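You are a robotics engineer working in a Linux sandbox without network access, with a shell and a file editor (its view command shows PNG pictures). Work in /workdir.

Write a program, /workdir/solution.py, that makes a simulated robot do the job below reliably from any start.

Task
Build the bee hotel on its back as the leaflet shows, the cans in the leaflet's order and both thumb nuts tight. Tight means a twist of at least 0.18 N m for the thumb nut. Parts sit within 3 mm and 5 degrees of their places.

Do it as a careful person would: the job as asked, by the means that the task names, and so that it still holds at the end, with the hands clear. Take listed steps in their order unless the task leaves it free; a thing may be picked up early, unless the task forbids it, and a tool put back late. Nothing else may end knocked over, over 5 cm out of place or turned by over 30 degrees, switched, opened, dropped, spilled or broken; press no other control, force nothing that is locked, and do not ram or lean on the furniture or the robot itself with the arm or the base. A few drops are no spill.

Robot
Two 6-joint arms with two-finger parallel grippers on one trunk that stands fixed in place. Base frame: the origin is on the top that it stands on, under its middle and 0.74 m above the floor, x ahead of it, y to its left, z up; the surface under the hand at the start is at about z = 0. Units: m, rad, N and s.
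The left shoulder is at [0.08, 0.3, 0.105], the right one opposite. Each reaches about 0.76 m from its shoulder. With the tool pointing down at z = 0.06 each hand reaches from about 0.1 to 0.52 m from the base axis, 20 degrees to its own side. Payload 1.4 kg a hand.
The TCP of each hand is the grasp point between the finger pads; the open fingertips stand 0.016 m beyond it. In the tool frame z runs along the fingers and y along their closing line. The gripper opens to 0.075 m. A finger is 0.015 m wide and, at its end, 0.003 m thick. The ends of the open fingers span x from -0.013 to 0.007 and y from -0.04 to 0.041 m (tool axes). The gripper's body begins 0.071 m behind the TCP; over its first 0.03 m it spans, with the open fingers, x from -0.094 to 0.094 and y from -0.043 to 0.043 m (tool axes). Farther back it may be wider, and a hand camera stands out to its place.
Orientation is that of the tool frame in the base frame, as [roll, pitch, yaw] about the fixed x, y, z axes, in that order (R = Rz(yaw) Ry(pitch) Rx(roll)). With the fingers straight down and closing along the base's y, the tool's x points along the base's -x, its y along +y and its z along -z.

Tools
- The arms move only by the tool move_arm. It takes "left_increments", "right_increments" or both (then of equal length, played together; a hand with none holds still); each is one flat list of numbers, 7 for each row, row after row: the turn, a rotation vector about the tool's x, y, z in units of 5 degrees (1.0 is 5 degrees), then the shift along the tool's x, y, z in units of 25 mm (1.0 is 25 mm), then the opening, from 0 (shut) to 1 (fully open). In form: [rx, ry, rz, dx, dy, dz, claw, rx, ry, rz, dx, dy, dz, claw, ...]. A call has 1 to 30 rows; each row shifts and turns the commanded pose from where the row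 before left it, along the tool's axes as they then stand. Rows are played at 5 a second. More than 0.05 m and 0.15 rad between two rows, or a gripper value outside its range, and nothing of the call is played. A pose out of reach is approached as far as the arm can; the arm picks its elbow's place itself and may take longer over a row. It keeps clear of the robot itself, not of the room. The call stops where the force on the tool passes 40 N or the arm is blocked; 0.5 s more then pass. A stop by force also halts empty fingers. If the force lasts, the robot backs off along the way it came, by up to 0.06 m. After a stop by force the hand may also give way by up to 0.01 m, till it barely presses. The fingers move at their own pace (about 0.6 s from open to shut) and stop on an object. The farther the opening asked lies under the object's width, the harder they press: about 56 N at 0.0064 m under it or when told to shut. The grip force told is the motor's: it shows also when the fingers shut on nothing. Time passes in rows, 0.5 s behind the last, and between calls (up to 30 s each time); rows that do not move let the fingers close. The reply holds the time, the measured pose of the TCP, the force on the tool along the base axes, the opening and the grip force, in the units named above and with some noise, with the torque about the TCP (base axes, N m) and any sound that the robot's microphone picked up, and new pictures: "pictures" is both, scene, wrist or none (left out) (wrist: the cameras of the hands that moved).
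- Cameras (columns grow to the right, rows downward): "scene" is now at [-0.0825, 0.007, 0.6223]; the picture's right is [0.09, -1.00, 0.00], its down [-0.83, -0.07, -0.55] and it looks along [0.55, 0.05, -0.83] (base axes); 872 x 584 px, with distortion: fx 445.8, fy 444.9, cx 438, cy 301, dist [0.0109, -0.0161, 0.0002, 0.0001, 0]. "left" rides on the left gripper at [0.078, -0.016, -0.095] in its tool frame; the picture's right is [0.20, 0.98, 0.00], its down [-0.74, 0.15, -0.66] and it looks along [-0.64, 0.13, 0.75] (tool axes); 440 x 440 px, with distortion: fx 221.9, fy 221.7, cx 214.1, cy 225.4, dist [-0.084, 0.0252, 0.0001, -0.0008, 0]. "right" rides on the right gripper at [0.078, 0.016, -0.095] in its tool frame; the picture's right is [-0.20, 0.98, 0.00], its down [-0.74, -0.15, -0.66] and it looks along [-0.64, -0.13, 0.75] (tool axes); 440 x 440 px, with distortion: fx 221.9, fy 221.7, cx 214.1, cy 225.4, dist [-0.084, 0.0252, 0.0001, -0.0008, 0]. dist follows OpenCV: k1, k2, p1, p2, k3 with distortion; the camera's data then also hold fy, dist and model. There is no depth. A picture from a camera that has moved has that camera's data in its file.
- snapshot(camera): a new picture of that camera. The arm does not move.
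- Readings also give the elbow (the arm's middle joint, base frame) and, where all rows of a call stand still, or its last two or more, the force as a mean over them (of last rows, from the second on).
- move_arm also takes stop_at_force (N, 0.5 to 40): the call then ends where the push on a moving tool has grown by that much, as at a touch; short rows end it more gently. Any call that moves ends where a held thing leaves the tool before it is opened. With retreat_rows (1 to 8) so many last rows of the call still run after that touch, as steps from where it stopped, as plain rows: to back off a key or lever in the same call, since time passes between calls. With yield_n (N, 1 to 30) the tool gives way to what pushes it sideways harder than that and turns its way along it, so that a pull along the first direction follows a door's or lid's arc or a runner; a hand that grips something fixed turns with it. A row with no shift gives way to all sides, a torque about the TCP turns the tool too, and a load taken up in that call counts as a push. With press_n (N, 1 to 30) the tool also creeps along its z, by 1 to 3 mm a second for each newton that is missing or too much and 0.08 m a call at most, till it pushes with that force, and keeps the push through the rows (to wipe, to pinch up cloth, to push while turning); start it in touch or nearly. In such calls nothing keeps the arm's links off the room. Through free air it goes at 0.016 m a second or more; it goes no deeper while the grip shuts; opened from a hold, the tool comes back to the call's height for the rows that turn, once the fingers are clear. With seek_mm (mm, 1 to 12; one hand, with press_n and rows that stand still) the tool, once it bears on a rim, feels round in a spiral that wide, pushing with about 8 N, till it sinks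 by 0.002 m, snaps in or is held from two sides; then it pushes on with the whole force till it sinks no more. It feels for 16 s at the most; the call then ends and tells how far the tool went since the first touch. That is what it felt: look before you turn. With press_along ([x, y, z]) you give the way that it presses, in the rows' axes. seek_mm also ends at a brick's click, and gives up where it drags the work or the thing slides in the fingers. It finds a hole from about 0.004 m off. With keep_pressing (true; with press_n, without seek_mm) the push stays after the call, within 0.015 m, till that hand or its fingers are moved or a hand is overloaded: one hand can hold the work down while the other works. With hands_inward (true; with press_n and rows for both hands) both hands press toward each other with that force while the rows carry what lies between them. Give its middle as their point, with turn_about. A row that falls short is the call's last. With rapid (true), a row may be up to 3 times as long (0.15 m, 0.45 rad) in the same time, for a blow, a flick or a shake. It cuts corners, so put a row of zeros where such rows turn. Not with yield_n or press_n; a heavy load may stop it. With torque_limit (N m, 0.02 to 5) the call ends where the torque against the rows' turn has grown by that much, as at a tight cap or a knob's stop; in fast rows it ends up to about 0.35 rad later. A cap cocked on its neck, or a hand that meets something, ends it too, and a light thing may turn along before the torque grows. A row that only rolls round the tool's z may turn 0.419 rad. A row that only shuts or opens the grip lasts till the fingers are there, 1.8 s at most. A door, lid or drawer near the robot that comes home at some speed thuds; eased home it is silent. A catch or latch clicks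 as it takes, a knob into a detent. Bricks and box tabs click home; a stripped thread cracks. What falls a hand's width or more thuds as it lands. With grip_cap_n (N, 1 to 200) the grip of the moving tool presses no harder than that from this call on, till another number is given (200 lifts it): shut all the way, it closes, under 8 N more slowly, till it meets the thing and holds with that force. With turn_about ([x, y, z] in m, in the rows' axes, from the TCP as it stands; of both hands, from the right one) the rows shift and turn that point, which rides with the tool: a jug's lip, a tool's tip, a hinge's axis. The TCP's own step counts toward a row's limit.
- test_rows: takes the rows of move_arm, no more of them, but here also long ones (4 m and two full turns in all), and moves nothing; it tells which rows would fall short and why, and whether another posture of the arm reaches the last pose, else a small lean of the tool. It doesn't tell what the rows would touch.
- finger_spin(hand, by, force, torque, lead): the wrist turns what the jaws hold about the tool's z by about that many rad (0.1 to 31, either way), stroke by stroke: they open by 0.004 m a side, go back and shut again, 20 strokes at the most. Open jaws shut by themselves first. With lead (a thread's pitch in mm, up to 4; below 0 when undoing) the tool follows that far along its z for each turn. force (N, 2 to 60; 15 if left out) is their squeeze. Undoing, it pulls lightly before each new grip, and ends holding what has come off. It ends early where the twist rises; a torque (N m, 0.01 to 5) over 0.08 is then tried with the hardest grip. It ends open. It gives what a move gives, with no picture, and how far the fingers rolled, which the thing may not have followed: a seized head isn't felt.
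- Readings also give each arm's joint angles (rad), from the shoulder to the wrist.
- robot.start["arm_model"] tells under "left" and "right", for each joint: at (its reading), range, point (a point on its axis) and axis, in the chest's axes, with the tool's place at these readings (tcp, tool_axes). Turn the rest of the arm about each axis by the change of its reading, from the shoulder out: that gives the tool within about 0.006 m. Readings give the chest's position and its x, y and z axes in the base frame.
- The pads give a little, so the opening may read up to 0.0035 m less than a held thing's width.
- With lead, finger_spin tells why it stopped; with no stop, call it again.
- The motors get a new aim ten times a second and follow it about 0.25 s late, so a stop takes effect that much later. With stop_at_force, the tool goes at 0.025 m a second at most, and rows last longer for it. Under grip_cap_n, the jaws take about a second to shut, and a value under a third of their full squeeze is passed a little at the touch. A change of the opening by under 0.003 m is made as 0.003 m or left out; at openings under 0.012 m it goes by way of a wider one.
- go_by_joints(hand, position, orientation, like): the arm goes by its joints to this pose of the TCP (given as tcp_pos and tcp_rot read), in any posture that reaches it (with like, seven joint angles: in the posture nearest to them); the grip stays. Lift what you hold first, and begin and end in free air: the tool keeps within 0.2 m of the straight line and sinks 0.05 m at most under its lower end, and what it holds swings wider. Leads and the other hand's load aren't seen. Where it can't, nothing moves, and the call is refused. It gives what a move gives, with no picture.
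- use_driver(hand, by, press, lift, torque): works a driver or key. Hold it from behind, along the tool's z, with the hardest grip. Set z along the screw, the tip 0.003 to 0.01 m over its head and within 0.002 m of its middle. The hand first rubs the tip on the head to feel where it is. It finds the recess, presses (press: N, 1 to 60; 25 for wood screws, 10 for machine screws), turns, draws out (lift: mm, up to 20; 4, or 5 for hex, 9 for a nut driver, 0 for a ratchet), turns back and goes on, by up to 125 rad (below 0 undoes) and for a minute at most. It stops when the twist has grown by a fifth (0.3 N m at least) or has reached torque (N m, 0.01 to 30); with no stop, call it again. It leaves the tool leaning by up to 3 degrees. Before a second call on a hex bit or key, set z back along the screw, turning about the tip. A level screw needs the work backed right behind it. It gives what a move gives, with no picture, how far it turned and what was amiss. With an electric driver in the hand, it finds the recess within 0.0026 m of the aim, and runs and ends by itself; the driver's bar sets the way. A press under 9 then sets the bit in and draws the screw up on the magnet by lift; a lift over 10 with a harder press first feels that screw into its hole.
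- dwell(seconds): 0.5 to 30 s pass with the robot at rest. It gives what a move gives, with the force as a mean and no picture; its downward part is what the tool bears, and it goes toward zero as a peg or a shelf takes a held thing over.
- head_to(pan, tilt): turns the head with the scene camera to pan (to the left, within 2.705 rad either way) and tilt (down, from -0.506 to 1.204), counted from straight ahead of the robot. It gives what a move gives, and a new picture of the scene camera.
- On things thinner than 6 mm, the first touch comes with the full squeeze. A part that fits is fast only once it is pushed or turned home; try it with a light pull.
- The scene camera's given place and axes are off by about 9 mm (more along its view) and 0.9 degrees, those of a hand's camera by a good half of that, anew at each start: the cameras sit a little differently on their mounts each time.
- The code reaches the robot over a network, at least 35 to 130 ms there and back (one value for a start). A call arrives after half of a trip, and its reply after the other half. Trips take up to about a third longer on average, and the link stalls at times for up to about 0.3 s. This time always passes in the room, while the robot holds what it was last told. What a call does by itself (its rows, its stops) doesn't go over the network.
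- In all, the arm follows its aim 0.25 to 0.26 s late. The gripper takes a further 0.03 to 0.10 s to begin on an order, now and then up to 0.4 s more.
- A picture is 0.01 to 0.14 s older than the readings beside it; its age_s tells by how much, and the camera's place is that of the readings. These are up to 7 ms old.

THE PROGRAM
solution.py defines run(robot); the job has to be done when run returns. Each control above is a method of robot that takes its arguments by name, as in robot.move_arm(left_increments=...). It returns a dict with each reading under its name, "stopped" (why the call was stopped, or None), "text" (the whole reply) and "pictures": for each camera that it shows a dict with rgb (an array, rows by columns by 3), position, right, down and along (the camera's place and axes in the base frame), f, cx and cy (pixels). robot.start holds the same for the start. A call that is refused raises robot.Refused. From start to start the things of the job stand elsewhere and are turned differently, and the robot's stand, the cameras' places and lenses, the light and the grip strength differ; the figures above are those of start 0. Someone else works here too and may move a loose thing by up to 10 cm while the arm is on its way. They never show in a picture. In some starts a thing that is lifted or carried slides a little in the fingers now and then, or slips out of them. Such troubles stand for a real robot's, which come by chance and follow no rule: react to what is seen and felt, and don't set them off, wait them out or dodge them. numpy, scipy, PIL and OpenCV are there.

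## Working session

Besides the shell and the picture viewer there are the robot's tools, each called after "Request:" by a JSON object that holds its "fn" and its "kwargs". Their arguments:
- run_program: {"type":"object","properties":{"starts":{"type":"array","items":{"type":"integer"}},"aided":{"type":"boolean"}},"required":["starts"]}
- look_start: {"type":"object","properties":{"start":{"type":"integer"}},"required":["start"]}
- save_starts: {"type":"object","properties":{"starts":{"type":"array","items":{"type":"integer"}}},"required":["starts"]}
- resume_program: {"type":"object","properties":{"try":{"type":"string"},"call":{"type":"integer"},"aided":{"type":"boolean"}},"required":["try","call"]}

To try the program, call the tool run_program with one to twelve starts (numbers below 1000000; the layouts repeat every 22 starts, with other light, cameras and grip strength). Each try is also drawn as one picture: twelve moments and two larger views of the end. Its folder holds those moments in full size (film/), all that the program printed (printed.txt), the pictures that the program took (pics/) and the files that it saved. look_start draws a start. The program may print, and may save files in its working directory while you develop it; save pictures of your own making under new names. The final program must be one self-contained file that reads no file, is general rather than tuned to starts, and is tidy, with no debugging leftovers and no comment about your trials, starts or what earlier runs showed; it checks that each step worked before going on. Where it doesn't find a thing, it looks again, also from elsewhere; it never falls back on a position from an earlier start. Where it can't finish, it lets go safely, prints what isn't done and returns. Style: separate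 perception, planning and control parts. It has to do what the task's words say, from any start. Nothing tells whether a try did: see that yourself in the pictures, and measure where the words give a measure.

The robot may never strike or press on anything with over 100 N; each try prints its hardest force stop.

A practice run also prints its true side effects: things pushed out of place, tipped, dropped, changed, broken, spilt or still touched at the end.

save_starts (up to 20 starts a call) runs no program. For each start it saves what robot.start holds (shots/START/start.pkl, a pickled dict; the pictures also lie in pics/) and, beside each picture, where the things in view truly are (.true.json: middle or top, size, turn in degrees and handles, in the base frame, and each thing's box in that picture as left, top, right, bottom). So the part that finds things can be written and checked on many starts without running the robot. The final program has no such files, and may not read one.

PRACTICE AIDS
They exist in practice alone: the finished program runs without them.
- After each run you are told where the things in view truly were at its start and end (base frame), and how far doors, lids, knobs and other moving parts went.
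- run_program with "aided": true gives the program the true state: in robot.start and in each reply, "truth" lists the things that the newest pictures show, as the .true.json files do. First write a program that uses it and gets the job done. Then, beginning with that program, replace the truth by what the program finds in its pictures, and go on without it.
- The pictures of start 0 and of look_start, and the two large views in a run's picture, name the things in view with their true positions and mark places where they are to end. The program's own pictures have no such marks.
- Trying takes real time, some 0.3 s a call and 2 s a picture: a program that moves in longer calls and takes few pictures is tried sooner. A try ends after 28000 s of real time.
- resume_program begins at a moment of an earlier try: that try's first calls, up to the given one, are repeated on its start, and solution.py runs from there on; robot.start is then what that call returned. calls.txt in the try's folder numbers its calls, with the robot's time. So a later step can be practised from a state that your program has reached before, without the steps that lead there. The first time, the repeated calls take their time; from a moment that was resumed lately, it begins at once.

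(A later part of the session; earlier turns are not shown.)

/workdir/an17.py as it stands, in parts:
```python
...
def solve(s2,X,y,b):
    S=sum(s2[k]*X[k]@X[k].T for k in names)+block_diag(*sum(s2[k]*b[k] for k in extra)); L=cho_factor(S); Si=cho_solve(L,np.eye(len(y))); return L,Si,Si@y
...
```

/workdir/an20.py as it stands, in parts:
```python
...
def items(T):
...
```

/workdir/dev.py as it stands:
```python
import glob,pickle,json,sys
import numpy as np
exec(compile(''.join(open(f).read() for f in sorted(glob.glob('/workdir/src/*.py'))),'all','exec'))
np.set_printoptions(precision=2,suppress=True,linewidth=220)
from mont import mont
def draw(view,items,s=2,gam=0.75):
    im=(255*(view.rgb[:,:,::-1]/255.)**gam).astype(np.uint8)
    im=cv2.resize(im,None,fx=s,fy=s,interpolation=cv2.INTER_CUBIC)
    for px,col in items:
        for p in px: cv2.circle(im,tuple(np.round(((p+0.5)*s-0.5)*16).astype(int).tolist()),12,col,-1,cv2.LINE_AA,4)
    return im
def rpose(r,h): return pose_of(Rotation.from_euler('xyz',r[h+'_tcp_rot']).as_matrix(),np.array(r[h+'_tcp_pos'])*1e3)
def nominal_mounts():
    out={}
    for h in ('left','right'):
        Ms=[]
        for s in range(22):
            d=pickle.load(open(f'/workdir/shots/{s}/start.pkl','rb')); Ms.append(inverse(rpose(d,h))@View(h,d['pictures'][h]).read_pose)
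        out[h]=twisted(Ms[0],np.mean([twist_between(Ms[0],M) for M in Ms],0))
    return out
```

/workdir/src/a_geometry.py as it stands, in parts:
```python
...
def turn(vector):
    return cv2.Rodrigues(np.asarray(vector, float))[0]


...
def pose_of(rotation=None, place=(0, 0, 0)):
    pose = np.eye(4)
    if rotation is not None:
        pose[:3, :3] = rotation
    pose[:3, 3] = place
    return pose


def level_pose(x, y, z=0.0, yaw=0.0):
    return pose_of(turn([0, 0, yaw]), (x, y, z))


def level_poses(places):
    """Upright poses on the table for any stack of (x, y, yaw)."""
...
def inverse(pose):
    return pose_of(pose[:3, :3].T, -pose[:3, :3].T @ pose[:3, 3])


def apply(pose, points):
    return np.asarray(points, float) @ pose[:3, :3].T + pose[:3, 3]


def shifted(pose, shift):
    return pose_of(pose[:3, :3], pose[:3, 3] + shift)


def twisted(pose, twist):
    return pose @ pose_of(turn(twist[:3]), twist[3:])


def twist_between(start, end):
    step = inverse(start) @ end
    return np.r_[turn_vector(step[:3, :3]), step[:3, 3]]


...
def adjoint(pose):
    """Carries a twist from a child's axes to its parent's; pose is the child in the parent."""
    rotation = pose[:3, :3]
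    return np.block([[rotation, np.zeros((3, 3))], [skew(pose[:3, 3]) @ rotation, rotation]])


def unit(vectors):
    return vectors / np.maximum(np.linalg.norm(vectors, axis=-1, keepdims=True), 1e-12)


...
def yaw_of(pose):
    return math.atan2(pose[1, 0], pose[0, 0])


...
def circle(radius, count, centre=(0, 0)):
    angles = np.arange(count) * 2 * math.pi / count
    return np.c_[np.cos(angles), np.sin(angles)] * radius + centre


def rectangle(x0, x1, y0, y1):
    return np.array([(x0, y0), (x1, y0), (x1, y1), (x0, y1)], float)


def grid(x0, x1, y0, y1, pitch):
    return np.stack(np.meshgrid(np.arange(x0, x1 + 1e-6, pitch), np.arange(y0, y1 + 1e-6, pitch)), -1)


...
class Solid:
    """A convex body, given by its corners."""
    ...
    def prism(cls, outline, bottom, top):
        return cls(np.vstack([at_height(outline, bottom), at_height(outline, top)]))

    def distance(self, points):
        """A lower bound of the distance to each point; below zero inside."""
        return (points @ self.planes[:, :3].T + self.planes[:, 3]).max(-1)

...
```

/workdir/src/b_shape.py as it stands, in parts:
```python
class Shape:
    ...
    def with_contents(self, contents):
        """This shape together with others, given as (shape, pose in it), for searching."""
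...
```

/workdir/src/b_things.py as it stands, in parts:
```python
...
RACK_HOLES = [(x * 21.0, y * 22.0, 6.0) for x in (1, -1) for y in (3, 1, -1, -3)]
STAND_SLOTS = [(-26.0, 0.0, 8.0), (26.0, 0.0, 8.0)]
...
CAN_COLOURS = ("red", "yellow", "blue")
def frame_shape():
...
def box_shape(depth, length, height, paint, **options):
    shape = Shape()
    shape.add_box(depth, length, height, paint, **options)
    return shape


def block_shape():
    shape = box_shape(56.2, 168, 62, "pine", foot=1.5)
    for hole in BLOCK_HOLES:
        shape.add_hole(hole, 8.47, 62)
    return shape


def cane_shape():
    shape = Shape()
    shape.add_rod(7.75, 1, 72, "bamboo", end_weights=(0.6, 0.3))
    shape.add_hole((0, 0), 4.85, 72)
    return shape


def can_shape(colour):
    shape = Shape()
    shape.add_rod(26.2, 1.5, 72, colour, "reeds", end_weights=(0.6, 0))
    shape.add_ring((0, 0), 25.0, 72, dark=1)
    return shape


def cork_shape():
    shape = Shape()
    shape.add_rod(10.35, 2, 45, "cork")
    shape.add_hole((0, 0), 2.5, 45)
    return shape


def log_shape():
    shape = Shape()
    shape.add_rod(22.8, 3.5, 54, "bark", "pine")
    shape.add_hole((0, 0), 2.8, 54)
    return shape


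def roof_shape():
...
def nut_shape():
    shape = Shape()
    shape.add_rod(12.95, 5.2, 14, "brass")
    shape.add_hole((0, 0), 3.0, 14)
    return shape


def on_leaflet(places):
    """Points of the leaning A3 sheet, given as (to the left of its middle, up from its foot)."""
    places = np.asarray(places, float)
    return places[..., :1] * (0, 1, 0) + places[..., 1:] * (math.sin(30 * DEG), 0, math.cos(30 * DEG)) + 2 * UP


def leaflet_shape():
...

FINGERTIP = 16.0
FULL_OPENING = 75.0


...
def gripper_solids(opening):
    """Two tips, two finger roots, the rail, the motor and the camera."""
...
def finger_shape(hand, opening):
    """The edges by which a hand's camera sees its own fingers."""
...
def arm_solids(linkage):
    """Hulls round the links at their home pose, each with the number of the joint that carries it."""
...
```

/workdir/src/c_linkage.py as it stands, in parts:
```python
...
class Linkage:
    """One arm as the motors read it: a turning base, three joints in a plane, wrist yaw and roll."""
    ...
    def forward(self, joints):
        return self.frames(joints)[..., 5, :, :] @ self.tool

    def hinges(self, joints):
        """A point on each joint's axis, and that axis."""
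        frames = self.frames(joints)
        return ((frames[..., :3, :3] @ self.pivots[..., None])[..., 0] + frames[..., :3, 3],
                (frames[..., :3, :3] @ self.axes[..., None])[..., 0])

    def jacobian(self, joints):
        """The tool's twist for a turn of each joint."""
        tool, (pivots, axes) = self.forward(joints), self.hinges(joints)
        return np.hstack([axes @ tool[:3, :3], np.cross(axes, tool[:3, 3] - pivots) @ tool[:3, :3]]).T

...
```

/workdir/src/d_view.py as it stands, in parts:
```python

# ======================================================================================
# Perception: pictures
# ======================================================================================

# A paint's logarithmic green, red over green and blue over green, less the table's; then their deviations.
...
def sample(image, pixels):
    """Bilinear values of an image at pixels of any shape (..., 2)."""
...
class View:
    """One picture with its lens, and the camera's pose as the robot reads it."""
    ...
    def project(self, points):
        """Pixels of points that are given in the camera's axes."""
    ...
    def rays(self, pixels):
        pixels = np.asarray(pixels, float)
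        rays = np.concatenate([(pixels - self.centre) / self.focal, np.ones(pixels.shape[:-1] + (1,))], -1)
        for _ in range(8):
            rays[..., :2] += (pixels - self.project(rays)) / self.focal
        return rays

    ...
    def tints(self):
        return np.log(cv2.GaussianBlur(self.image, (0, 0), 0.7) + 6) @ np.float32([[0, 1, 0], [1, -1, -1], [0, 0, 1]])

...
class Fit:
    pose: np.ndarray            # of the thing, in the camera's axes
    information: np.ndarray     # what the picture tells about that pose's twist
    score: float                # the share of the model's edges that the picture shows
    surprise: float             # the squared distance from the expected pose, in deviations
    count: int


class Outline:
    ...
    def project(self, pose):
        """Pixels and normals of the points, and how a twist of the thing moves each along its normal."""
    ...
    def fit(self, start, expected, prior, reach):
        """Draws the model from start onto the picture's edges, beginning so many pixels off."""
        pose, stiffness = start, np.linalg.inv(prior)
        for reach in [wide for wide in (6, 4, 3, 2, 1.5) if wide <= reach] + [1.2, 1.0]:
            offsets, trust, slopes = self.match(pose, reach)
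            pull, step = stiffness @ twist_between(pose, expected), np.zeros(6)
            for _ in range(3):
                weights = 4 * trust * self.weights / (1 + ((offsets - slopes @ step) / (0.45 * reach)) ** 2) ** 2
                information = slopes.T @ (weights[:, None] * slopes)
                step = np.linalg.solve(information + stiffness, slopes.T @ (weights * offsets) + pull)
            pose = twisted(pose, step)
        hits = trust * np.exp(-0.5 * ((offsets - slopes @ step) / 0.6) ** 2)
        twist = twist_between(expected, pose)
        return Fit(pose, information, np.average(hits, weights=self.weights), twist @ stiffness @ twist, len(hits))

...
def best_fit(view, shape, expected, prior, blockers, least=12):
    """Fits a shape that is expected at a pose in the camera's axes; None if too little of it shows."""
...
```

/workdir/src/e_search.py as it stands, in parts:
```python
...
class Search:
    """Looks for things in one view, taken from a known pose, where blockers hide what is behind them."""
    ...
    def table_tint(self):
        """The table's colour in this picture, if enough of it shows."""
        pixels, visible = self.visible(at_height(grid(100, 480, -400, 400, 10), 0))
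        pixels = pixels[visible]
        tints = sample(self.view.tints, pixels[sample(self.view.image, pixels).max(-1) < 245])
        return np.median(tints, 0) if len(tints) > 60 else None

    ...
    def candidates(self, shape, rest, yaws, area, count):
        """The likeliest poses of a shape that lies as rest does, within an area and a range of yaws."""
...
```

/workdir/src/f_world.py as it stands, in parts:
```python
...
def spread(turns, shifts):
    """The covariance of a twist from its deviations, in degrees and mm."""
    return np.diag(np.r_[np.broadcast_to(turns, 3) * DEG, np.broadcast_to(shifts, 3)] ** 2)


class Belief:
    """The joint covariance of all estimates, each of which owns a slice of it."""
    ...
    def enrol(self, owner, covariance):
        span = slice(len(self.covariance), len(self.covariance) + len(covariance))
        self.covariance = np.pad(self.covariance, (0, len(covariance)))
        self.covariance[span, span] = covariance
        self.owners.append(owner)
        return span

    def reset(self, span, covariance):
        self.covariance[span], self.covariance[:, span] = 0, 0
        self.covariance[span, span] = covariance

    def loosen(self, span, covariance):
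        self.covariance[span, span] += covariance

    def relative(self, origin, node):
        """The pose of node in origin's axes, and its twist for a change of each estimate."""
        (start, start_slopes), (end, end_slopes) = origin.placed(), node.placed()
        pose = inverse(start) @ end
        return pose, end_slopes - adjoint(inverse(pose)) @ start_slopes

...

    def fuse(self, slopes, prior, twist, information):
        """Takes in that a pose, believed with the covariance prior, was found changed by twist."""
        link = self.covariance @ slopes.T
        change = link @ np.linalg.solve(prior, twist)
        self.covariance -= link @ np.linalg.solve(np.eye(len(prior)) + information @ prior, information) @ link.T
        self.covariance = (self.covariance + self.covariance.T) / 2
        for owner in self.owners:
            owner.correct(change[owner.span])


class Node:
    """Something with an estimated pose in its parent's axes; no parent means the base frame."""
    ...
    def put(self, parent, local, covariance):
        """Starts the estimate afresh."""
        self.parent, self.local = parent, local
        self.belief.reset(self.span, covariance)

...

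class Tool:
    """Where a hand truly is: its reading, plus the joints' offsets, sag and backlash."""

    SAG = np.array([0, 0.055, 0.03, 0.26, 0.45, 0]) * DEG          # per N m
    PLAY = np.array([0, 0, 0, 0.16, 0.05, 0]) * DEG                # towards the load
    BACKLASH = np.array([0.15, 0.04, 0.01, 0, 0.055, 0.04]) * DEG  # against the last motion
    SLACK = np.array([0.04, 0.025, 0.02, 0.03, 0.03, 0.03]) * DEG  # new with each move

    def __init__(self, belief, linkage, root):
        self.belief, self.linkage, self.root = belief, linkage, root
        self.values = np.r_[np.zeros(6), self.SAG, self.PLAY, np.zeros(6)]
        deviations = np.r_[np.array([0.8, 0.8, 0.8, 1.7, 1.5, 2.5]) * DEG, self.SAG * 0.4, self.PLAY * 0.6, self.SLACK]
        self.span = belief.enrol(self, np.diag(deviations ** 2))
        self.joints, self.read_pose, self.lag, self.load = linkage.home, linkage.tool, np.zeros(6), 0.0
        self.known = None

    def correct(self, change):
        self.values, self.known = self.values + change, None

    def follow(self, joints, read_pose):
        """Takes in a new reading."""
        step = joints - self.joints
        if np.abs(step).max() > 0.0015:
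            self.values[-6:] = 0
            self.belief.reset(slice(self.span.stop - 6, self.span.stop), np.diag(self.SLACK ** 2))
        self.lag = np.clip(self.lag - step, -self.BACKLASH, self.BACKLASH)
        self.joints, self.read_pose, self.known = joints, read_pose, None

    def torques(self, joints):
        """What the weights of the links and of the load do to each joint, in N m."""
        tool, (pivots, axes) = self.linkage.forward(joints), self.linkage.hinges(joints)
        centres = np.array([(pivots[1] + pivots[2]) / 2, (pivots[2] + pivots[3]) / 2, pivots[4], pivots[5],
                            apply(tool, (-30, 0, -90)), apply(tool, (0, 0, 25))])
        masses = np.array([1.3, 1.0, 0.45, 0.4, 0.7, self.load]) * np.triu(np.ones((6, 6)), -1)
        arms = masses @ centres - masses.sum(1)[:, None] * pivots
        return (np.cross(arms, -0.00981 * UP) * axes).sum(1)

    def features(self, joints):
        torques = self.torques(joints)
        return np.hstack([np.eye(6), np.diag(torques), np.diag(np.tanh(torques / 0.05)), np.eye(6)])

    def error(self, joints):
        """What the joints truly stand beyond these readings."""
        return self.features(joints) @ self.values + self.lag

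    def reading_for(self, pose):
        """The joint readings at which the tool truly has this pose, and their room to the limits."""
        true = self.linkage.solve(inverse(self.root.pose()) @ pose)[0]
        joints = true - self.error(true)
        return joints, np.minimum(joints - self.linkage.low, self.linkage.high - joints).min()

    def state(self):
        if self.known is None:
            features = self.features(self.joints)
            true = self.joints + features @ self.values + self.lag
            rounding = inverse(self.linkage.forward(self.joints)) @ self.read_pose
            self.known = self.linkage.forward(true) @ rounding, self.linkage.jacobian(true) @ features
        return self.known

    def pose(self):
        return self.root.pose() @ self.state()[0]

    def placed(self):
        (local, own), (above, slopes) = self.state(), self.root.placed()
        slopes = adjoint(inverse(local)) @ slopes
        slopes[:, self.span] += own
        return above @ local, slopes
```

View /workdir/start0/pics/000_scene.png

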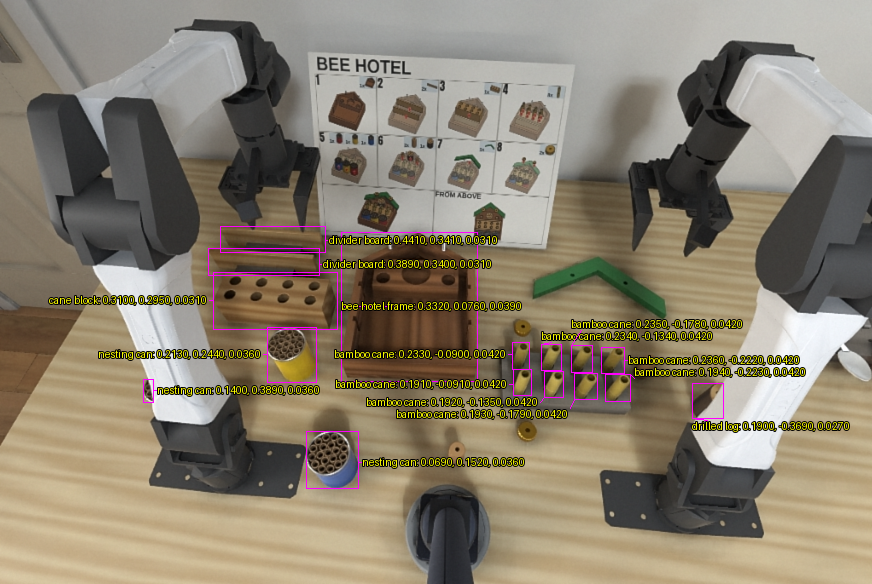

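```bash
cd /workdir; cat solution.py; cat mont.py zoom.py; python3 - <<'E'
from dev import *
d=pickle.load(open('shots/0/start.pkl','rb'))
L=Linkage(d,'left'); print(L.pivots,L.axes,L.low,L.high,L.home,sep='\n')
print({k:(v if not isinstance(v,dict) else list(v)) for k,v in d.items() if k!='text'})
print({k:v for k,v in d['pictures']['left'].items() if k!='rgb'})
print(nominal_mounts())
print(json.load(open('shots/0/pics/000_scene.true.json'))['things'][0])
E
```

```text
import sys,os,time,pickle
import numpy as np
sys.path.insert(0,'/workdir')
import kin
from kin import pose,down,rows,lg,inv,T_,Rot
def run(robot):
    log=[robot.start]; rng=np.random.default_rng(1)
    fr=[t for t in robot.start['truth'] if 'frame' in t['name']][0]['centre']
    ch={h:kin.Chain(robot.start,h) for h in ('left','right')}
    cmd={h:pose(robot.start,h) for h in ch}; q={h:ch[h].at.copy() for h in ch}
    def go(h,qt,claw=1,pic='wrist'):
        n=int(np.ceil(np.abs(qt-q[h]).max()/0.1))+1; rs=[]
        path=[ch[h].fk(q[h]+(qt-q[h])*(i+1)/n) for i in range(n)]
        if min(P[2,3] for P in path)<0.105 or max(P[0,3] for P in path)>0.47: return None
        for B in path: rs+=rows(cmd[h],B,claw,0.04,0.13); cmd[h]=B
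        rs+=[[0]*6+[claw]]*2
        for i in range(0,len(rs),30):
            r=robot.move_arm(**{h+'_increments':[float(x) for row in rs[i:i+30] for x in row]},pictures=pic if i+30>=len(rs) else 'none')
            if r['stopped'] or 'reach' in r['text']: print('!',r['stopped'],[ (k,v) for k,v in r.items() if 'reach' in k])
        r['hand']=h; r['qc']=qt; r['qprev']=q[h]; q[h]=qt; log.append(r); return r
    for h,sg in (('left',1),('right',-1)):
        for c in (0.75,0.5,0.25,0,1): go(h,q[h],c); go(h,q[h],c)
    park={h:ch[h].ik(down((0.22,sg*0.5,0.16),sg*0.9,0.3),ch[h].at)[0] for h,sg in (('left',1),('right',-1))}
    for h in ch: go(h,park[h],pic='both')
    for h,sg in (('left',1),('right',-1)):
        n=0
        for it in range(3000):
            if n>=60: break
            if n<36: p=np.r_[np.array(fr[:2])+rng.uniform(-0.13,0.13,2),rng.uniform(0.11,0.2)]
            else: p=np.array([rng.uniform(0.15,0.45),sg*rng.uniform(0.05,0.45),rng.uniform(0.11,0.15)])
            az=np.arctan2(p[1]-sg*0.3,p[0]-0.06)
            if np.hypot(p[1]-sg*0.3,p[0]-0.06)<0.2 or p[0]<0.2: continue
            B=T_(kin.rv(np.array([np.sin(az),-np.cos(az),0])*rng.uniform(0,0.4))@kin.rv(np.r_[rng.normal(0,0.08,2),0])@down(p,az+rng.uniform(-1.7,1.7))[:3,:3],p)
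            qt,e=ch[h].ik(B,ch[h].at)
            if e>1e-4 or (qt<ch[h].rng[:,0]+0.05).any() or (qt>ch[h].rng[:,1]-0.03).any() or qt[2]<0.35: continue
            if n<36:
                d=inv(B)@np.r_[fr[:2],0.04,1]; d=d[:3]-[0.078,0,-0.095]; d/=np.linalg.norm(d)
                if d@[-0.45,0,0.89]<0.9: continue
            if go(h,qt) is not None: n+=1
        go(h,park[h],pic='both')
    pickle.dump(log,open('log.pkl','wb'))
import sys,cv2,numpy as np
def mont(ims,cols,out,scale=1,labels=None):
    r=[]
    for i,im in enumerate(ims):
        if isinstance(im,str):
            lab=im.split('/')[-1][:-4]; im=cv2.imread(im)
        else: lab=labels[i] if labels else str(i)
        if scale!=1: im=cv2.resize(im,None,fx=scale,fy=scale,interpolation=cv2.INTER_CUBIC if scale>1 else cv2.INTER_AREA)
        im=im.copy(); cv2.putText(im,lab,(4,16),0,0.55,(255,0,255),1,cv2.LINE_AA); r.append(im)
    h=max(i.shape[0] for i in r);w=max(i.shape[1] for i in r)
    r=[cv2.copyMakeBorder(i,0,h-i.shape[0],0,w-i.shape[1],0) for i in r]
    while len(r)%cols: r.append(r[0]*0)
    cv2.imwrite(out,np.vstack([np.hstack(r[i:i+cols]) for i in range(0,len(r),cols)]))
if __name__=='__main__': mont(sys.argv[4:],int(sys.argv[2]),sys.argv[1],float(sys.argv[3]))
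import sys,cv2,numpy as np
def zoom(f,x0,y0,x1,y1,s,gam=0.7,grid=20):
    im=cv2.imread(f) if isinstance(f,str) else f
    im=(255*(im/255.)**gam).astype(np.uint8)
    M=np.array([[s,0,-x0*s],[0,s,-y0*s]],float)
    z=cv2.warpAffine(im,M,(int((x1-x0)*s),int((y1-y0)*s)),flags=cv2.INTER_CUBIC)
    if grid:
      for x in range((x0//grid+1)*grid,x1,grid):
        cv2.putText(z,str(x),(int((x-x0)*s)-12,12),0,0.4,(255,255,0),1)
        for y in range((y0//grid+1)*grid,y1,grid): cv2.circle(z,(int((x-x0)*s),int((y-y0)*s)),1,(255,255,0),-1)
      for y in range((y0//grid+1)*grid,y1,grid): cv2.putText(z,str(y),(0,int((y-y0)*s)+4),0,0.4,(255,255,0),1)
    return z
if __name__=='__main__':
    a=sys.argv; cv2.imwrite(a[1],zoom(a[2],*map(int,a[3:7]),float(a[7])))
[[ 60.1 299.9  64.2]
 [ 80.1 299.7 105.1]
 [191.1 298.8 344.7]
 [442.6 296.8 364.3]
 [481.3 296.5 289.8]
 [441.4 296.5 255. ]]
[[ 0.    0.   -1.  ]
 [ 0.01  1.    0.  ]
 [ 0.01  1.    0.  ]
 [ 0.01  1.    0.  ]
 [ 1.   -0.01 -0.01]
 [ 0.01  0.01  1.  ]]
[-2.58 -1.54  0.03 -1.54  0.03 -2.06]
[3.02 2.06 3.05 1.54 3.11 2.06]
[0.01 0.43 1.3  1.42 1.56 0.01]
{'stopped': None, 'clock': 0.0, 'left_tcp_pos': [0.3959, 0.2955, 0.1241], 'left_tcp_rot': [-3.135, -0.01, -3.14], 'left_contact_force': [0.1, -0.9, 1.0], 'left_torque': [0.0, -0.02, 0.01], 'left_gripper_width': 0.075, 'left_gripper_force': 0.0, 'left_joint angles': [0.009, 0.435, 0.0, 1.299, 1.419, 1.564, 0.009], 'left_elbow': [0.191, 0.2991, 0.345], 'right_tcp_pos': [0.3963, -0.2951, 0.127], 'right_tcp_rot': [3.133, -0.011, 3.142], 'right_contact_force': [0.1, -0.5, 0.0], 'right_torque': [-0.03, 0.01, -0.01], 'right_gripper_width': 0.075, 'right_gripper_force': 0.2, 'right_joint angles': [0.009, 0.436, 0.0, 1.285, 1.431, 1.562, 0.009], 'right_elbow': [0.192, -0.2991, 0.3441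], 'chest position': [0.0001, -0.0001, 0.1051], 'chest axes': [[1.0, 0.0, 0.0], [0.0, 1.0, 0.0], [0.0, 0.0, 1.0]], 'head pan, tilt': [0.089, 0.983], 'pictures': ['scene', 'right', 'left'], 'arm_model': ['left', 'right']}
{'position': array([0.32, 0.28, 0.22]), 'right': array([-0.2 ,  0.98, -0.  ]), 'down': array([0.75, 0.16, 0.65]), 'along': array([ 0.63,  0.13, -0.76]), 'f': 221.9, 'cx': 214.1, 'cy': 225.4, 'fy': 221.7, 'dist': array([-0.08,  0.03,  0.  , -0.  ,  0.  ]), 'model': 'radial', 'age_s': 0.11}
{'left': array([[  0.2 ,  -0.74,  -0.64,  78.01],
       [  0.98,   0.15,   0.13, -15.95],
       [  0.  ,  -0.66,   0.75, -95.11],
       [  0.  ,   0.  ,   0.  ,   1.  ]]), 'right': array([[ -0.2 ,  -0.74,  -0.64,  77.78],
       [  0.98,  -0.15,  -0.13,  16.14],
       [ -0.  ,  -0.66,   0.75, -95.47],
       [  0.  ,   0.  ,   0.  ,   1.  ]])}
{'name': 'bee hotel frame', 'centre': [0.332, 0.076, 0.039], 'size': [0.194, 0.253, 0.077], 'yaw': -87.0, 'tilt': 0, 'foot_top_z': [0.0, 0.077], 'box': [341, 232, 477, 381]}
```

```bash
cd /workdir; python3 - <<'E'
from dev import *
lg=pickle.load(open('runs/005_start0/log.pkl','rb'))
for h in ('left','right'):
    L=Linkage(lg[0],h); e=[];e2=[];res=[];prev=None
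    for r in lg[1:]:
        P=rpose(r,h); q=L.solve(P)[0]; e.append(twist_between(P,L.forward(q))); e2.append(q-np.array(r[h+'_joint angles'])[JOINTS])
        if r['hand']==h and np.abs(r['qc']-r['qprev']).max()>.05:
            qc=L.solve(L.forward(r['qc']))[0]; res.append(np.r_[(qc-q)/DEG,np.sign(r['qc']-r['qprev']),np.abs(r['qc']-r['qprev'])/DEG])
    print(np.abs(e).max(0)*[57,57,57,1,1,1],np.abs(e2).max(0)/DEG)
    res=np.array(res)
    for j in range(6):
        k=res[:,12+j]>3; A=np.c_[np.ones(k.sum()),res[k,6+j]]; c=np.linalg.lstsq(A,res[k,j],rcond=None)[0]; print(j,c,(res[k,j]-A@c).std().round(2),end=' | ')
    print()
SC=pickle.load(open('tmp/scenecam.pkl','rb')); d=pickle.load(open('shots/0/start.pkl','rb')); v=View('scene',d['pictures']['scene']); C=inverse(SC[0][0])
for px,z in [((447,484),10),((405,532),10),((490,532),10),((447,488),40),((427,583),200),((474,583),200),((155,437),3),((307,447),3),((299,496),3),((150,484),3),((600,472),3),((762,535),3),((604,525),3)]:
    r=C[:3,:3]@v.rays(px); print(px,C[:3,3]+r*(z-C[2,3])/r[2])
for s in range(0,22,3):
    d=pickle.load(open(f'shots/{s}/start.pkl','rb')); print(d['pictures']['scene']['position']*1e3,d['head pan, tilt'],d['left_tcp_pos'],d['right_tcp_pos'])
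E
```

```text
[0.   0.   0.   0.01 0.01 0.02] [0.17 0.17 0.18 0.14 0.16 0.15]
0 [-0.03  0.31] 0.21 | 1 [-0.09  0.58] 0.32 | 2 [0.18 0.58] 0.38 | 3 [-0.27  0.39] 0.24 | 4 [0.07 0.41] 0.18 | 5 [0.03 0.4 ] 0.24 | 
[0.   0.   0.   0.02 0.01 0.02] [0.19 0.17 0.26 0.19 0.14 0.12]
0 [0.04 0.24] 0.21 | 1 [-0.2   0.64] 0.28 | 2 [0.12 0.56] 0.48 | 3 [-0.1   0.33] 0.26 | 4 [0.02 0.4 ] 0.12 | 5 [0.02 0.4 ] 0.25 | 
(447, 484) [56.82  3.34 10.  ]
(405, 532) [-3.43 51.38 10.  ]
(490, 532) [  4.95 -53.53  10.  ]
(447, 488) [45.64  3.35 40.  ]
(427, 583) [-61.45  16.48 200.  ]
(474, 583) [-58.45 -21.51 200.  ]
(155, 437) [ 87.7 413.9   3. ]
(307, 447) [ 91.2  199.49   3.  ]
(299, 496) [ 28.18 194.4    3.  ]
(150, 484) [ 26.8  393.58   3.  ]
(600, 472) [  90.31 -201.23    3.  ]
(762, 535) [  28.91 -395.87    3.  ]
(604, 525) [  25.35 -198.09    3.  ]
[-82.5   7.  622.3] [0.089, 0.983] [0.3959, 0.2955, 0.1241] [0.3963, -0.2951, 0.127]
[-89.7  23.9 618.7] [0.326, 1.031] [0.3977, 0.2953, 0.1075] [0.3985, -0.2954, 0.1232]
[-90.   33.3 622. ] [0.443, 0.988] [0.3965, 0.2955, 0.1212] [0.397, -0.2958, 0.1241]
[-81.7  14.5 624.3] [0.183, 0.958] [0.3961, 0.2956, 0.1211] [0.397, -0.2952, 0.1244]
[-88.5  -1.  616.1] [-0.014, 1.066] [0.3976, 0.2953, 0.1148] [0.3967, -0.2958, 0.1274]
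[-92.9  27.8 617. ] [0.393, 1.052] [0.3983, 0.296, 0.1155] [0.3973, -0.2963, 0.1239]
[-96.1 -16.  611.3] [-0.246, 1.138] [0.3958, 0.296, 0.1264] [0.1607, -0.5421, 0.1252]
[-85.4 -15.5 620.6] [-0.204, 1.005] [0.3964, 0.2955, 0.1214] [0.3965, -0.2953, 0.1246]
```

```bash
cd /workdir; python3 - <<'E'
import re
def sub(f,a,b):
    s=open(f).read(); assert s.count(a)==1,(f,a,s.count(a)); open(f,'w').write(s.replace(a,b))
sub('src/d_view.py','''    information: np.ndarray     # what the picture tells about that pose's twist
''','''    information: np.ndarray     # what the picture tells about that pose's twist
    pull: np.ndarray            # how the picture draws on that twist, against the expectation
''')
sub('src/d_view.py','''        return Fit(pose, information, np.average(hits, weights=self.weights), twist @ stiffness @ twist, len(hits))''',
'''        return Fit(pose, information, stiffness @ twist, np.average(hits, weights=self.weights),
                   twist @ stiffness @ twist, len(hits))''')
sub('src/f_world.py','''    def fuse(self, slopes, prior, twist, information):
        """Takes in that a pose, believed with the covariance prior, was found changed by twist."""
        link = self.covariance @ slopes.T
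        change = link @ np.linalg.solve(prior, twist)
        self.covariance -= link @ np.linalg.solve(np.eye(len(prior)) + information @ prior, information) @ link.T
''','''    def fuse(self, slopes, floor, information, pull):
        """Takes in a measurement of a twist, in information form; floor is its own further scatter."""
        link = self.covariance @ slopes.T
        gain = link @ np.linalg.inv(np.eye(len(floor)) + information @ (slopes @ link + floor))
        change = gain @ pull
        self.covariance -= gain @ information @ link.T
''')
s=open('src/f_world.py').read()
s=s[:s.index('class Tool:')]+'''class Tool:
    """Where a hand truly is: its reading, plus the joints' offsets, sag and backlash."""

    SAG = np.array([0, 0.055, 0.03, 0.26, 0.45, 0]) * DEG          # per N m
    PLAY = np.array([0, 0, 0, 0.16, 0.05, 0]) * DEG                # towards the load
    BACKLASH = np.array([0.15, 0.04, 0.01, 0, 0.055, 0.04]) * DEG  # against the last motion
    SLACK = np.array([0.04, 0.025, 0.02, 0.03, 0.03, 0.03]) * DEG  # new with each move

    def __init__(self, belief, linkage, root):
        self.belief, self.linkage, self.root = belief, linkage, root
        self.values = np.r_[np.zeros(6), self.SAG, self.PLAY, np.zeros(6)]
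        deviations = np.r_[np.array([0.8, 0.8, 0.8, 1.7, 1.5, 2.5]) * DEG, self.SAG * 0.4, self.PLAY * 0.6, self.SLACK]
        self.span = belief.enrol(self, np.diag(deviations ** 2))
        self.reading, self.lag, self.opening = linkage.home, np.zeros(6), FULL_OPENING
        self.held, self.known = None, None

    def correct(self, change):
        self.values, self.known = self.values + change, None

    def follow(self, read_pose, opening):
        """Takes in a new reading."""
        reading = self.linkage.solve(read_pose)[0]
        step = reading - self.reading
        if np.abs(step).max() > 0.003:
            self.values[-6:] = 0
            self.belief.reset(slice(self.span.stop - 6, self.span.stop), np.diag(self.SLACK ** 2))
        self.lag = np.clip(self.lag - step, -self.BACKLASH, self.BACKLASH)
        self.reading, self.opening, self.known = reading, opening, None

    def torques(self, joints):
        """What the weights of the links and of the load do to each joint, in N m."""
        tool, (pivots, axes) = self.linkage.forward(joints), self.linkage.hinges(joints)
        on_tool = np.array([(-30, 0, -90, 1), (0, 0, 25, 1)]) @ np.swapaxes(tool[..., :3, :], -1, -2)
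        centres = np.concatenate([(pivots[..., 1:3, :] + pivots[..., 2:4, :]) / 2, pivots[..., 4:, :], on_tool], -2)
        masses = np.array([1.3, 1.0, 0.45, 0.4, 0.7, self.held.kind.mass if self.held else 0]) * np.triu(np.ones((6, 6)), -1)
        arms = masses @ centres - masses.sum(1)[:, None] * pivots
        return (np.cross(arms, -0.00981 * UP) * axes).sum(-1)

    def features(self, joints):
        torques = self.torques(joints)
        return np.stack([np.ones_like(torques), torques, np.tanh(torques / 0.05), np.ones_like(torques)], -2)

    def error(self, joints):
        """What the joints truly stand beyond their readings."""
        return (self.features(joints) * self.values.reshape(4, 6)).sum(-2) + self.lag

    def joints(self):
        return self.reading + self.error(self.reading)

    def joints_for(self, poses):
        """The true joints for each true pose of the tool, and how far their readings stay within range."""
        joints, margin = self.linkage.solve(inverse(self.root.pose()) @ poses)
        readings = joints - self.error(joints)
        spare = np.minimum(readings - self.linkage.low, self.linkage.high - readings).min(-1)
        return joints, np.where(margin > -1, spare, -1)

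    def pose_at(self, joints):
        return self.root.pose() @ self.linkage.forward(joints)

    def pose(self):
        return self.placed()[0]

    def placed(self):
        if self.known is None:
            joints = self.joints()
            own = self.linkage.jacobian(joints) @ np.hstack([np.diag(row) for row in self.features(self.reading)])
            self.known = self.linkage.forward(joints), own
        (local, own), (above, slopes) = self.known, self.root.placed()
        slopes = adjoint(inverse(local)) @ slopes
        slopes[:, self.span] += own
        return above @ local, slopes
'''
open('src/f_world.py','w').write(s)
s=open('src/b_things.py').read()
marker='''

# ======================================================================================
# The robot's body.'''
kinds='''

@dataclass(eq=False)
class Kind:
    name: str
    shape: Shape
    period: float = 0.0         # the turn after which it looks the same; 0 for a round thing
    count: int = 1
    least: tuple = (0.5, 0.55)  # the colour score and the edge score at which it counts as found
    contents: tuple = ()        # (kind, place) of what stands in it at first
    width: float = 0.0          # between the fingers
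    depth: float = 0.0          # how far the fingertips reach below its top
    mass: float = 0.0           # kg
    holds: tuple = ((0.0, 0.0, 0.0),)   # where to grip it: x, y and the heading along the fingers' faces

    @property
    def height(self):
        return self.shape.corners()[:, 2].max()

    def turns(self):
        """The turns about its axis that leave it the same."""
        return level_poses([(0, 0, yaw) for yaw in np.arange(0, 2 * math.pi - 1e-6, self.period or 15 * DEG)])


DIVIDER = Kind("divider", box_shape(8.1, 177.6, 45, "pine", foot=0.7), math.pi, 2, (0.4, 0.5),
               width=8.1, depth=16, mass=0.035, holds=((0, 0, 90 * DEG),))
BLOCK = Kind("block", block_shape(), math.pi, 1, (0.5, 0.66), width=56.2, depth=14, mass=0.25, holds=((0, 0, 90 * DEG),))
CANE = Kind("cane", cane_shape(), 0, 8, width=15.5, depth=15, mass=0.008)
CANS = {colour: Kind(f"{colour} can", can_shape(colour), 0, 1, (0.6, 0.5), width=52.4, depth=20, mass=0.06)
        for colour in CAN_COLOURS}
CORK = Kind("cork", cork_shape(), 0, 2, (0.65, 0.55), width=20.7, depth=11, mass=0.004)
LOG = Kind("log", log_shape(), 0, 1, (0.55, 0.6), width=45.6, depth=18, mass=0.05)
ROOF = Kind("roof", roof_shape(), 2 * math.pi, 1, (0.42, 0.6), width=26.0, depth=11.5, mass=0.05,
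            holds=tuple((36.2 - 0.7 * y, side * y, side * -55 * DEG + back)
                        for y in (24, 70) for side in (-1, 1) for back in (0, math.pi)))
NUT = Kind("thumb nut", nut_shape(), 0, 2, (0.6, 0.6), width=25.9, depth=10.5, mass=0.03)
FRAME = Kind("frame", frame_shape(), 2 * math.pi, 1, (0.5, 0.6))
LEAFLET = Kind("leaflet", leaflet_shape(), 2 * math.pi, 1, (0.4, 0.45))
RACK = Kind("rack", box_shape(80, 180, 26, "grey"), math.pi, 1, (0.45, 0.55), tuple((CANE, hole) for hole in RACK_HOLES))
STAND = Kind("stand", box_shape(90, 100, 22, "grey", pitch=12), math.pi, 1, (0.33, 0.48),
             tuple((DIVIDER, slot) for slot in STAND_SLOTS))
ON_THE_TABLE = (FRAME, LEAFLET, RACK, BLOCK, STAND, ROOF, *CANS.values(), LOG, NUT, CORK)
'''
assert marker in s
s=s.replace(marker,kinds+marker)
s=s.replace('''FINGERTIP = 16.0
FULL_OPENING = 75.0
''','''HANDS = ("left", "right")
FINGERTIP = 16.0
FULL_OPENING = 75.0
FIXTURES = [Solid.prism(circle(56, 12), 0, 45), Solid.prism(circle(32, 12, (-10, 0)), 0, 400),
            *(Solid.prism(rectangle(24, 96, y - 102, y + 102), 0, 6) for y in (-300, 300)),
            *(Solid.prism(circle(50, 12, (60, y)), 0, 140) for y in (-300, 300))]
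''')
open('src/b_things.py','w').write(s)
E
cat > src/g_scene.py <<'E'


# ======================================================================================
# Perception: the things on the table, kept up to date from every picture
# ======================================================================================

TABLE_AREA = (-20, 650, -750, 850)
ON_TABLE = spread((0.05, 0.05, 10), (30, 30, 0.15))
PICTURE_FLOOR = spread(0.06, 0.15)


def read_pose(reply, hand):
    rotation = Rotation.from_euler("xyz", reply[f"{hand}_tcp_rot"]).as_matrix()
    return pose_of(rotation, np.array(reply[f"{hand}_tcp_pos"]) * 1000)


class Thing(Node):
    def __init__(self, belief, kind, parent, local, covariance):
        super().__init__(belief, parent, local, covariance)
        self.kind, self.fitted = kind, False

    def top(self):
        return apply(self.pose(), self.kind.height * UP)

    def rides_on(self, other):
        return self.parent is other or (isinstance(self.parent, Thing) and self.parent.rides_on(other))


@dataclass
class Sighting:
    kind: Kind
    colour: float
    fit: Fit
    pose: np.ndarray    # in the base frame

    @property
    def merit(self):
        """By how much it passes the limits for its kind."""
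        colour, edges = self.colour - self.kind.least[0], self.fit.score - self.kind.least[1]
        return min(colour + edges, 0.1 + 2 * min(colour, edges))


class World:
    """All that the robot believes about itself and the things."""

    def __init__(self, start):
        self.belief = belief = Belief()
        trunk = Node(belief, None, pose_of(turn([0, -1.1 * DEG, 0]), -2.7 * UP), spread((0.4, 0.7, 0.01), (0.05, 0.05, 3)))
        self.head = Node(belief, None, View("scene", start["pictures"]["scene"]).read_pose, spread(0.05, 0.3))
        self.head_angles = start["head pan, tilt"]
        self.cameras = {"scene": Node(belief, self.head, np.eye(4), spread(0.7, 7))}
        self.tools, self.links, self.tints, self.things = {}, {}, {}, []
        for hand in HANDS:
            tool = Tool(belief, Linkage(start, hand), Node(belief, trunk, np.eye(4), spread(0.1, 3)))
            mount = inverse(read_pose(start, hand)) @ View(hand, start["pictures"][hand]).read_pose
            self.tools[hand], self.links[hand] = tool, arm_solids(tool.linkage)
            self.cameras[hand] = Node(belief, tool, mount, spread(0.4, 4.5))

    def take(self, reply):
        """Takes in the readings of a reply, and gives its pictures."""
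        for hand, tool in self.tools.items():
            if f"{hand}_tcp_pos" in reply:
                tool.follow(read_pose(reply, hand), reply[f"{hand}_gripper_width"] * 1000)
        views = {camera: View(camera, picture) for camera, picture in (reply.get("pictures") or {}).items()}
        if "scene" in views and np.abs(views["scene"].read_pose - self.head.local)[:3, :3].max() > 0.02:
            self.head.put(None, views["scene"].read_pose, spread(0.08, 0.5))
        return views

    def all_of(self, kind):
        return [thing for thing in self.things if thing.kind is kind]

    def one(self, kind):
        return next(iter(self.all_of(kind)), None)

    def missing(self):
        return [kind for kind in ON_THE_TABLE if len(self.all_of(kind)) < kind.count]

    def blockers(self, camera, without=()):
        """What may hide a thing from a camera: (solid, its pose in the camera's axes, margin)."""
        to_camera = inverse(self.cameras[camera].pose())
        blockers = [(solid, to_camera, 3) for solid in FIXTURES]
        for hand, tool in self.tools.items():
            gripper, pose = gripper_solids(round(tool.opening)), to_camera @ tool.pose()
            if hand == camera:
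                blockers += [(solid, pose, 1.2) for solid in gripper[:-1]]
            else:
                frames = to_camera @ tool.root.pose() @ tool.linkage.frames(tool.joints())
                blockers += [(solid, pose, 8) for solid in gripper]
                blockers += [(solid, frames[link], 8) for link, solid in self.links[hand]]
        for thing in self.things:
            if thing not in without:
                pose = to_camera @ thing.pose()
                blockers += [(solid, pose, -0.2) for solid in thing.kind.shape.solids]
        return blockers

    def fuse(self, origin, node, fit, floor=PICTURE_FLOOR):
        expected, slopes = self.belief.relative(origin, node)
        self.belief.fuse(slopes, floor, fit.information, fit.information @ twist_between(expected, fit.pose) + fit.pull)

    def constrain(self, origin, node, pose, covariance):
        """Takes in what is known without a picture about the pose of node in origin's axes."""
        information = np.linalg.inv(covariance)
        self.fuse(origin, node, Fit(pose, information, np.zeros(6), 1.0, 0.0, 0), np.zeros((6, 6)))

    def see_fingers(self, view):
        """Learns from its fingers where a hand's camera sits."""
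        camera, tool = self.cameras[view.camera], self.tools[view.camera]
        expected, slopes = self.belief.relative(camera, tool)
        floor = spread(0.15, 0.8)
        fit = best_fit(view, finger_shape(view.camera, tool.opening), expected, self.belief.doubt(slopes) + floor, [])
        note("fingers", view, fit)  #dev
        if fit and fit.score > 0.6 and fit.surprise < 30:
            self.fuse(camera, tool, fit, floor)

    def see(self, view, thing, leeway=None):
        """Fits a thing near where it is believed, with some leeway if need be. None if it is out of sight."""
        camera = self.cameras[view.camera]
        expected, slopes = self.belief.relative(camera, thing)
        prior, blockers = self.belief.doubt(slopes) + PICTURE_FLOOR, self.blockers(view.camera, [thing])
        fit = best_fit(view, thing.kind.shape, expected, prior, blockers)
        if fit is None:
            return None
        note(thing, view, fit, expected)  #dev
        least = 0.85 * thing.kind.least[1]
        if leeway is not None and (fit.score < least + 0.15 or fit.surprise > 20):
            looser = best_fit(view, thing.kind.shape, expected, prior + leeway, blockers)
            note(thing, view, looser, expected, "loose")  #dev
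            if looser and looser.score >= least and (looser.score > fit.score + 0.06 or fit.surprise > 20):
                self.belief.loosen(thing.span, leeway)
                fit = looser
        if fit.score < least or fit.surprise > 35:
            return False
        self.fuse(camera, thing, fit)
        return True

    def see_all(self, view, without=()):
        """Refines every thing on the table that shows well; gives those that should show and do not."""
        eye = self.cameras[view.camera].pose()[:3, 3]
        near = [thing for thing in self.things if thing.parent is None and thing not in without
                and (view.camera == "scene" or np.linalg.norm(thing.top() - eye) < 420)]
        return [thing for thing in sorted(near, key=lambda thing: ON_THE_TABLE.index(thing.kind)
                                          if thing.kind in ON_THE_TABLE else 99)
                if self.see(view, thing) is False]

    def whole_shape(self, kind, thing=None):
        """The shape with what stands in it: now, or at first if the thing is yet to be found."""
        if thing:
            riders = [(other.kind.shape, inverse(thing.pose()) @ other.pose()) for other in self.things if other.rides_on(thing)]
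        else:
            riders = [(part.shape, pose_of(None, place)) for part, place in kind.contents]
        return kind.shape.with_contents(riders) if riders else kind.shape

    def sightings(self, view, kind, thing=None, area=TABLE_AREA):
        """Where a kind of thing seems to stand in a view, best first, leaving out places that are taken."""
        own = [other for other in self.things if thing and (other is thing or other.rides_on(thing))]
        blockers, shape = self.blockers(view.camera, own), self.whole_shape(kind, thing)
        camera, slopes = self.cameras[view.camera].placed()
        search, found = Search(view, camera, blockers), []
        if view.table_tint is None:
            tint = search.table_tint()
            view.table_tint = self.tints[view.camera] = self.tints.get(view.camera) if tint is None else np.float32(tint)
        if view.table_tint is None:
            return found
        yaws = (-0.6, 0.6) if kind is LEAFLET else (0, kind.period)
        lateral = spread((0.3, 1, 3), (10, 10, 2)) if kind is LEAFLET else spread((0.3, 0.3, 3), (4, 4, 0.5))
        for colour, pose in search.candidates(shape, np.eye(4), yaws, area, kind.count + 3):
            if colour > 0.7 * kind.least[0] and self.is_free(shape, pose, own):
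                expected = inverse(camera) @ pose
                prior = lateral + self.belief.doubt(adjoint(inverse(expected)) @ slopes) * np.outer(*[[1, 1, 0, 0, 0, 1]] * 2)
                fit = best_fit(view, shape, expected, prior, blockers)
                if fit:
                    found.append(Sighting(kind, colour, fit, camera @ fit.pose))
        note("sightings", view, kind, found)  #dev
        return sorted(found, key=lambda sighting: -sighting.merit)

    def is_free(self, shape, pose, without=()):
        """Whether a shape at this pose keeps out of the other things."""
        cores = apply(pose, [solid.centre for solid in shape.solids]) * (1, 1, 0) + 5 * UP
        others = [(solid, np.eye(4)) for solid in FIXTURES[:2]]
        others += [(solid, thing.pose()) for thing in self.things if thing not in without and thing.kind is not LEAFLET
                   for solid in thing.kind.shape.solids]
        return all(solid.distance(apply(inverse(place), cores)).min() > 6 for solid, place in others)

    def adopt(self, view, sighting, thing=None):
        """Enters a sighting as a new thing, or as the new place of a known one."""
        kind, pose = sighting.kind, level_pose(*sighting.pose[:2, 3], 0, yaw_of(sighting.pose))
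        doubt = ON_TABLE + (spread((0, 1, 0), (0, 0, 2)) if kind is LEAFLET else 0)
        if thing:
            thing.put(None, pose, doubt)
        else:
            thing = Thing(self.belief, kind, None, pose, doubt)
            self.things += [thing] + [Thing(self.belief, part, thing, pose_of(None, place), spread(0.4, 0.4))
                                      for part, place in kind.contents]
        note("adopt", view, thing, sighting)  #dev
        self.fuse(self.cameras[view.camera], thing, sighting.fit, spread(0.5, 1.5))
        return thing

    def discover(self, view, least_merit):
        """Adds the missing things that a view shows well enough."""
        for kind in self.missing():
            for sighting in self.sightings(view, kind):
                if (sighting.merit > least_merit and len(self.all_of(kind)) < kind.count
                        and self.is_free(kind.shape, sighting.pose)):
                    self.adopt(view, sighting)

    def find_again(self, view, thing, reach):
        """Searches round the place where a thing has last been."""
        x, y = thing.pose()[:2, 3]
        found = self.sightings(view, thing.kind, thing, (x - reach, x + reach, y - reach, y + reach))
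        if found and found[0].merit > 0:
            self.adopt(view, found[0], thing)
        return bool(found and found[0].merit > 0)

    def can_order(self, view):
        """The cans' colours from left to right as the leaflet draws them, if this view shows that."""
        search = Search(view, self.cameras[view.camera].pose(), self.blockers(view.camera, [self.one(LEAFLET)]))
        for area in ((75, 138, 18, 52), (130, 185, 106, 142)):
            places = grid(*area, 1.0).reshape(-1, 2)
            pixels, visible = search.visible(apply(self.one(LEAFLET).pose(), on_leaflet(places)))
            red, green, blue = np.log(sample(view.image, pixels) + 6).T
            marks = {"red": red - np.maximum(green, blue), "yellow": np.minimum(red, green) - blue, "blue": blue - red}
            if visible.all():
                middles = {}
                for colour, mark in marks.items():
                    best = np.argsort(-mark)[:25]
                    middles[colour] = np.median(places[best, 0])
                order = sorted(middles, key=lambda colour: -middles[colour])
                gaps = -np.diff([middles[colour] for colour in order])
                note("order", view, middles)  #dev
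                if gaps.min() > 8 and gaps.max() < 22:
                    return order
        return None
E
cat > src/h_plan.py <<'E'


# ======================================================================================
# Planning: room round the things, grips and routes
# ======================================================================================

class Stuck(Exception):
    """A step cannot be done."""


def skin(solids, pitch):
    """Points about a pitch apart all over the faces of some solids."""
    points = [solid.corners for solid in solids]
    for solid in solids:
        for triangle in solid.corners[ConvexHull(solid.corners).simplices]:
            count = math.ceil(1.5 * np.ptp(triangle, axis=0).max() / pitch) + 1
            shares = np.array([(i, j, count - i - j) for i in range(count + 1) for j in range(count + 1 - i)])
            points.append(shares @ triangle / count)
    points = np.vstack(points)
    first = np.unique(np.round(points / pitch), axis=0, return_index=True)[1]
    return points[np.union1d(first, np.arange(sum(len(solid.corners) for solid in solids)))]


@functools.lru_cache(maxsize=None)
def gripper_skin(opening):
    """Points on the fingertips, and on the rest of the hand that faces the work."""
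    solids = gripper_solids(opening)
    body = np.vstack([skin(solids[2:4], 13), skin(solids[4:], 18)])
    return skin(solids[:2], 6), body[body[:, 2] > -125]


@functools.lru_cache(maxsize=None)
def thing_skin(kind):
    points = skin(kind.shape.solids, float(np.clip(np.ptp(kind.shape.corners(), axis=0).max() / 12, 6, 9)))
    return points[points[:, 2] < 0.3 * kind.height + 6]


class Room:
    """The heights of all that stands on the table, each grown sideways by several margins."""

    MARGINS = np.array([0, 1, 2, 3, 5, 8, 12, 18])
    CORNER, SIZE = np.array([-150, -800]), np.array([900, 1600])

    def __init__(self, world, without=()):
        heights = np.zeros(self.SIZE, np.uint8)
        placed = [(solid, np.eye(4)) for solid in FIXTURES]
        placed += [(solid, thing.pose()) for thing in world.things
                   if thing not in without and not isinstance(thing.parent, Tool) for solid in thing.kind.shape.solids]
        for solid, pose in placed:
            self.raise_to(heights, solid, pose)
        layers = [heights]
        for step in np.diff(self.MARGINS):
            layers.append(cv2.dilate(layers[-1], cv2.getStructuringElement(cv2.MORPH_ELLIPSE, (2 * step + 1,) * 2)))
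        self.layers = np.stack(layers, -1).reshape(-1, len(layers))

    def raise_to(self, heights, solid, pose):
        corners = apply(pose, solid.corners)
        cells = np.clip(np.round(corners[:, :2] - self.CORNER), 0, self.SIZE - 1).astype(np.int32)
        low, high = cells.min(0), cells.max(0) + 1
        mask = np.zeros(high - low, np.uint8)
        cv2.fillConvexPoly(mask, cv2.convexHull(np.ascontiguousarray((cells - low)[:, ::-1])), 1)
        x, y = np.ogrid[low[0]:high[0], low[1]:high[1]]
        top = np.full(mask.shape, min(corners[:, 2].max(), 255))
        for a, b, c, d in solid.planes @ inverse(pose):
            if c > 0.3:
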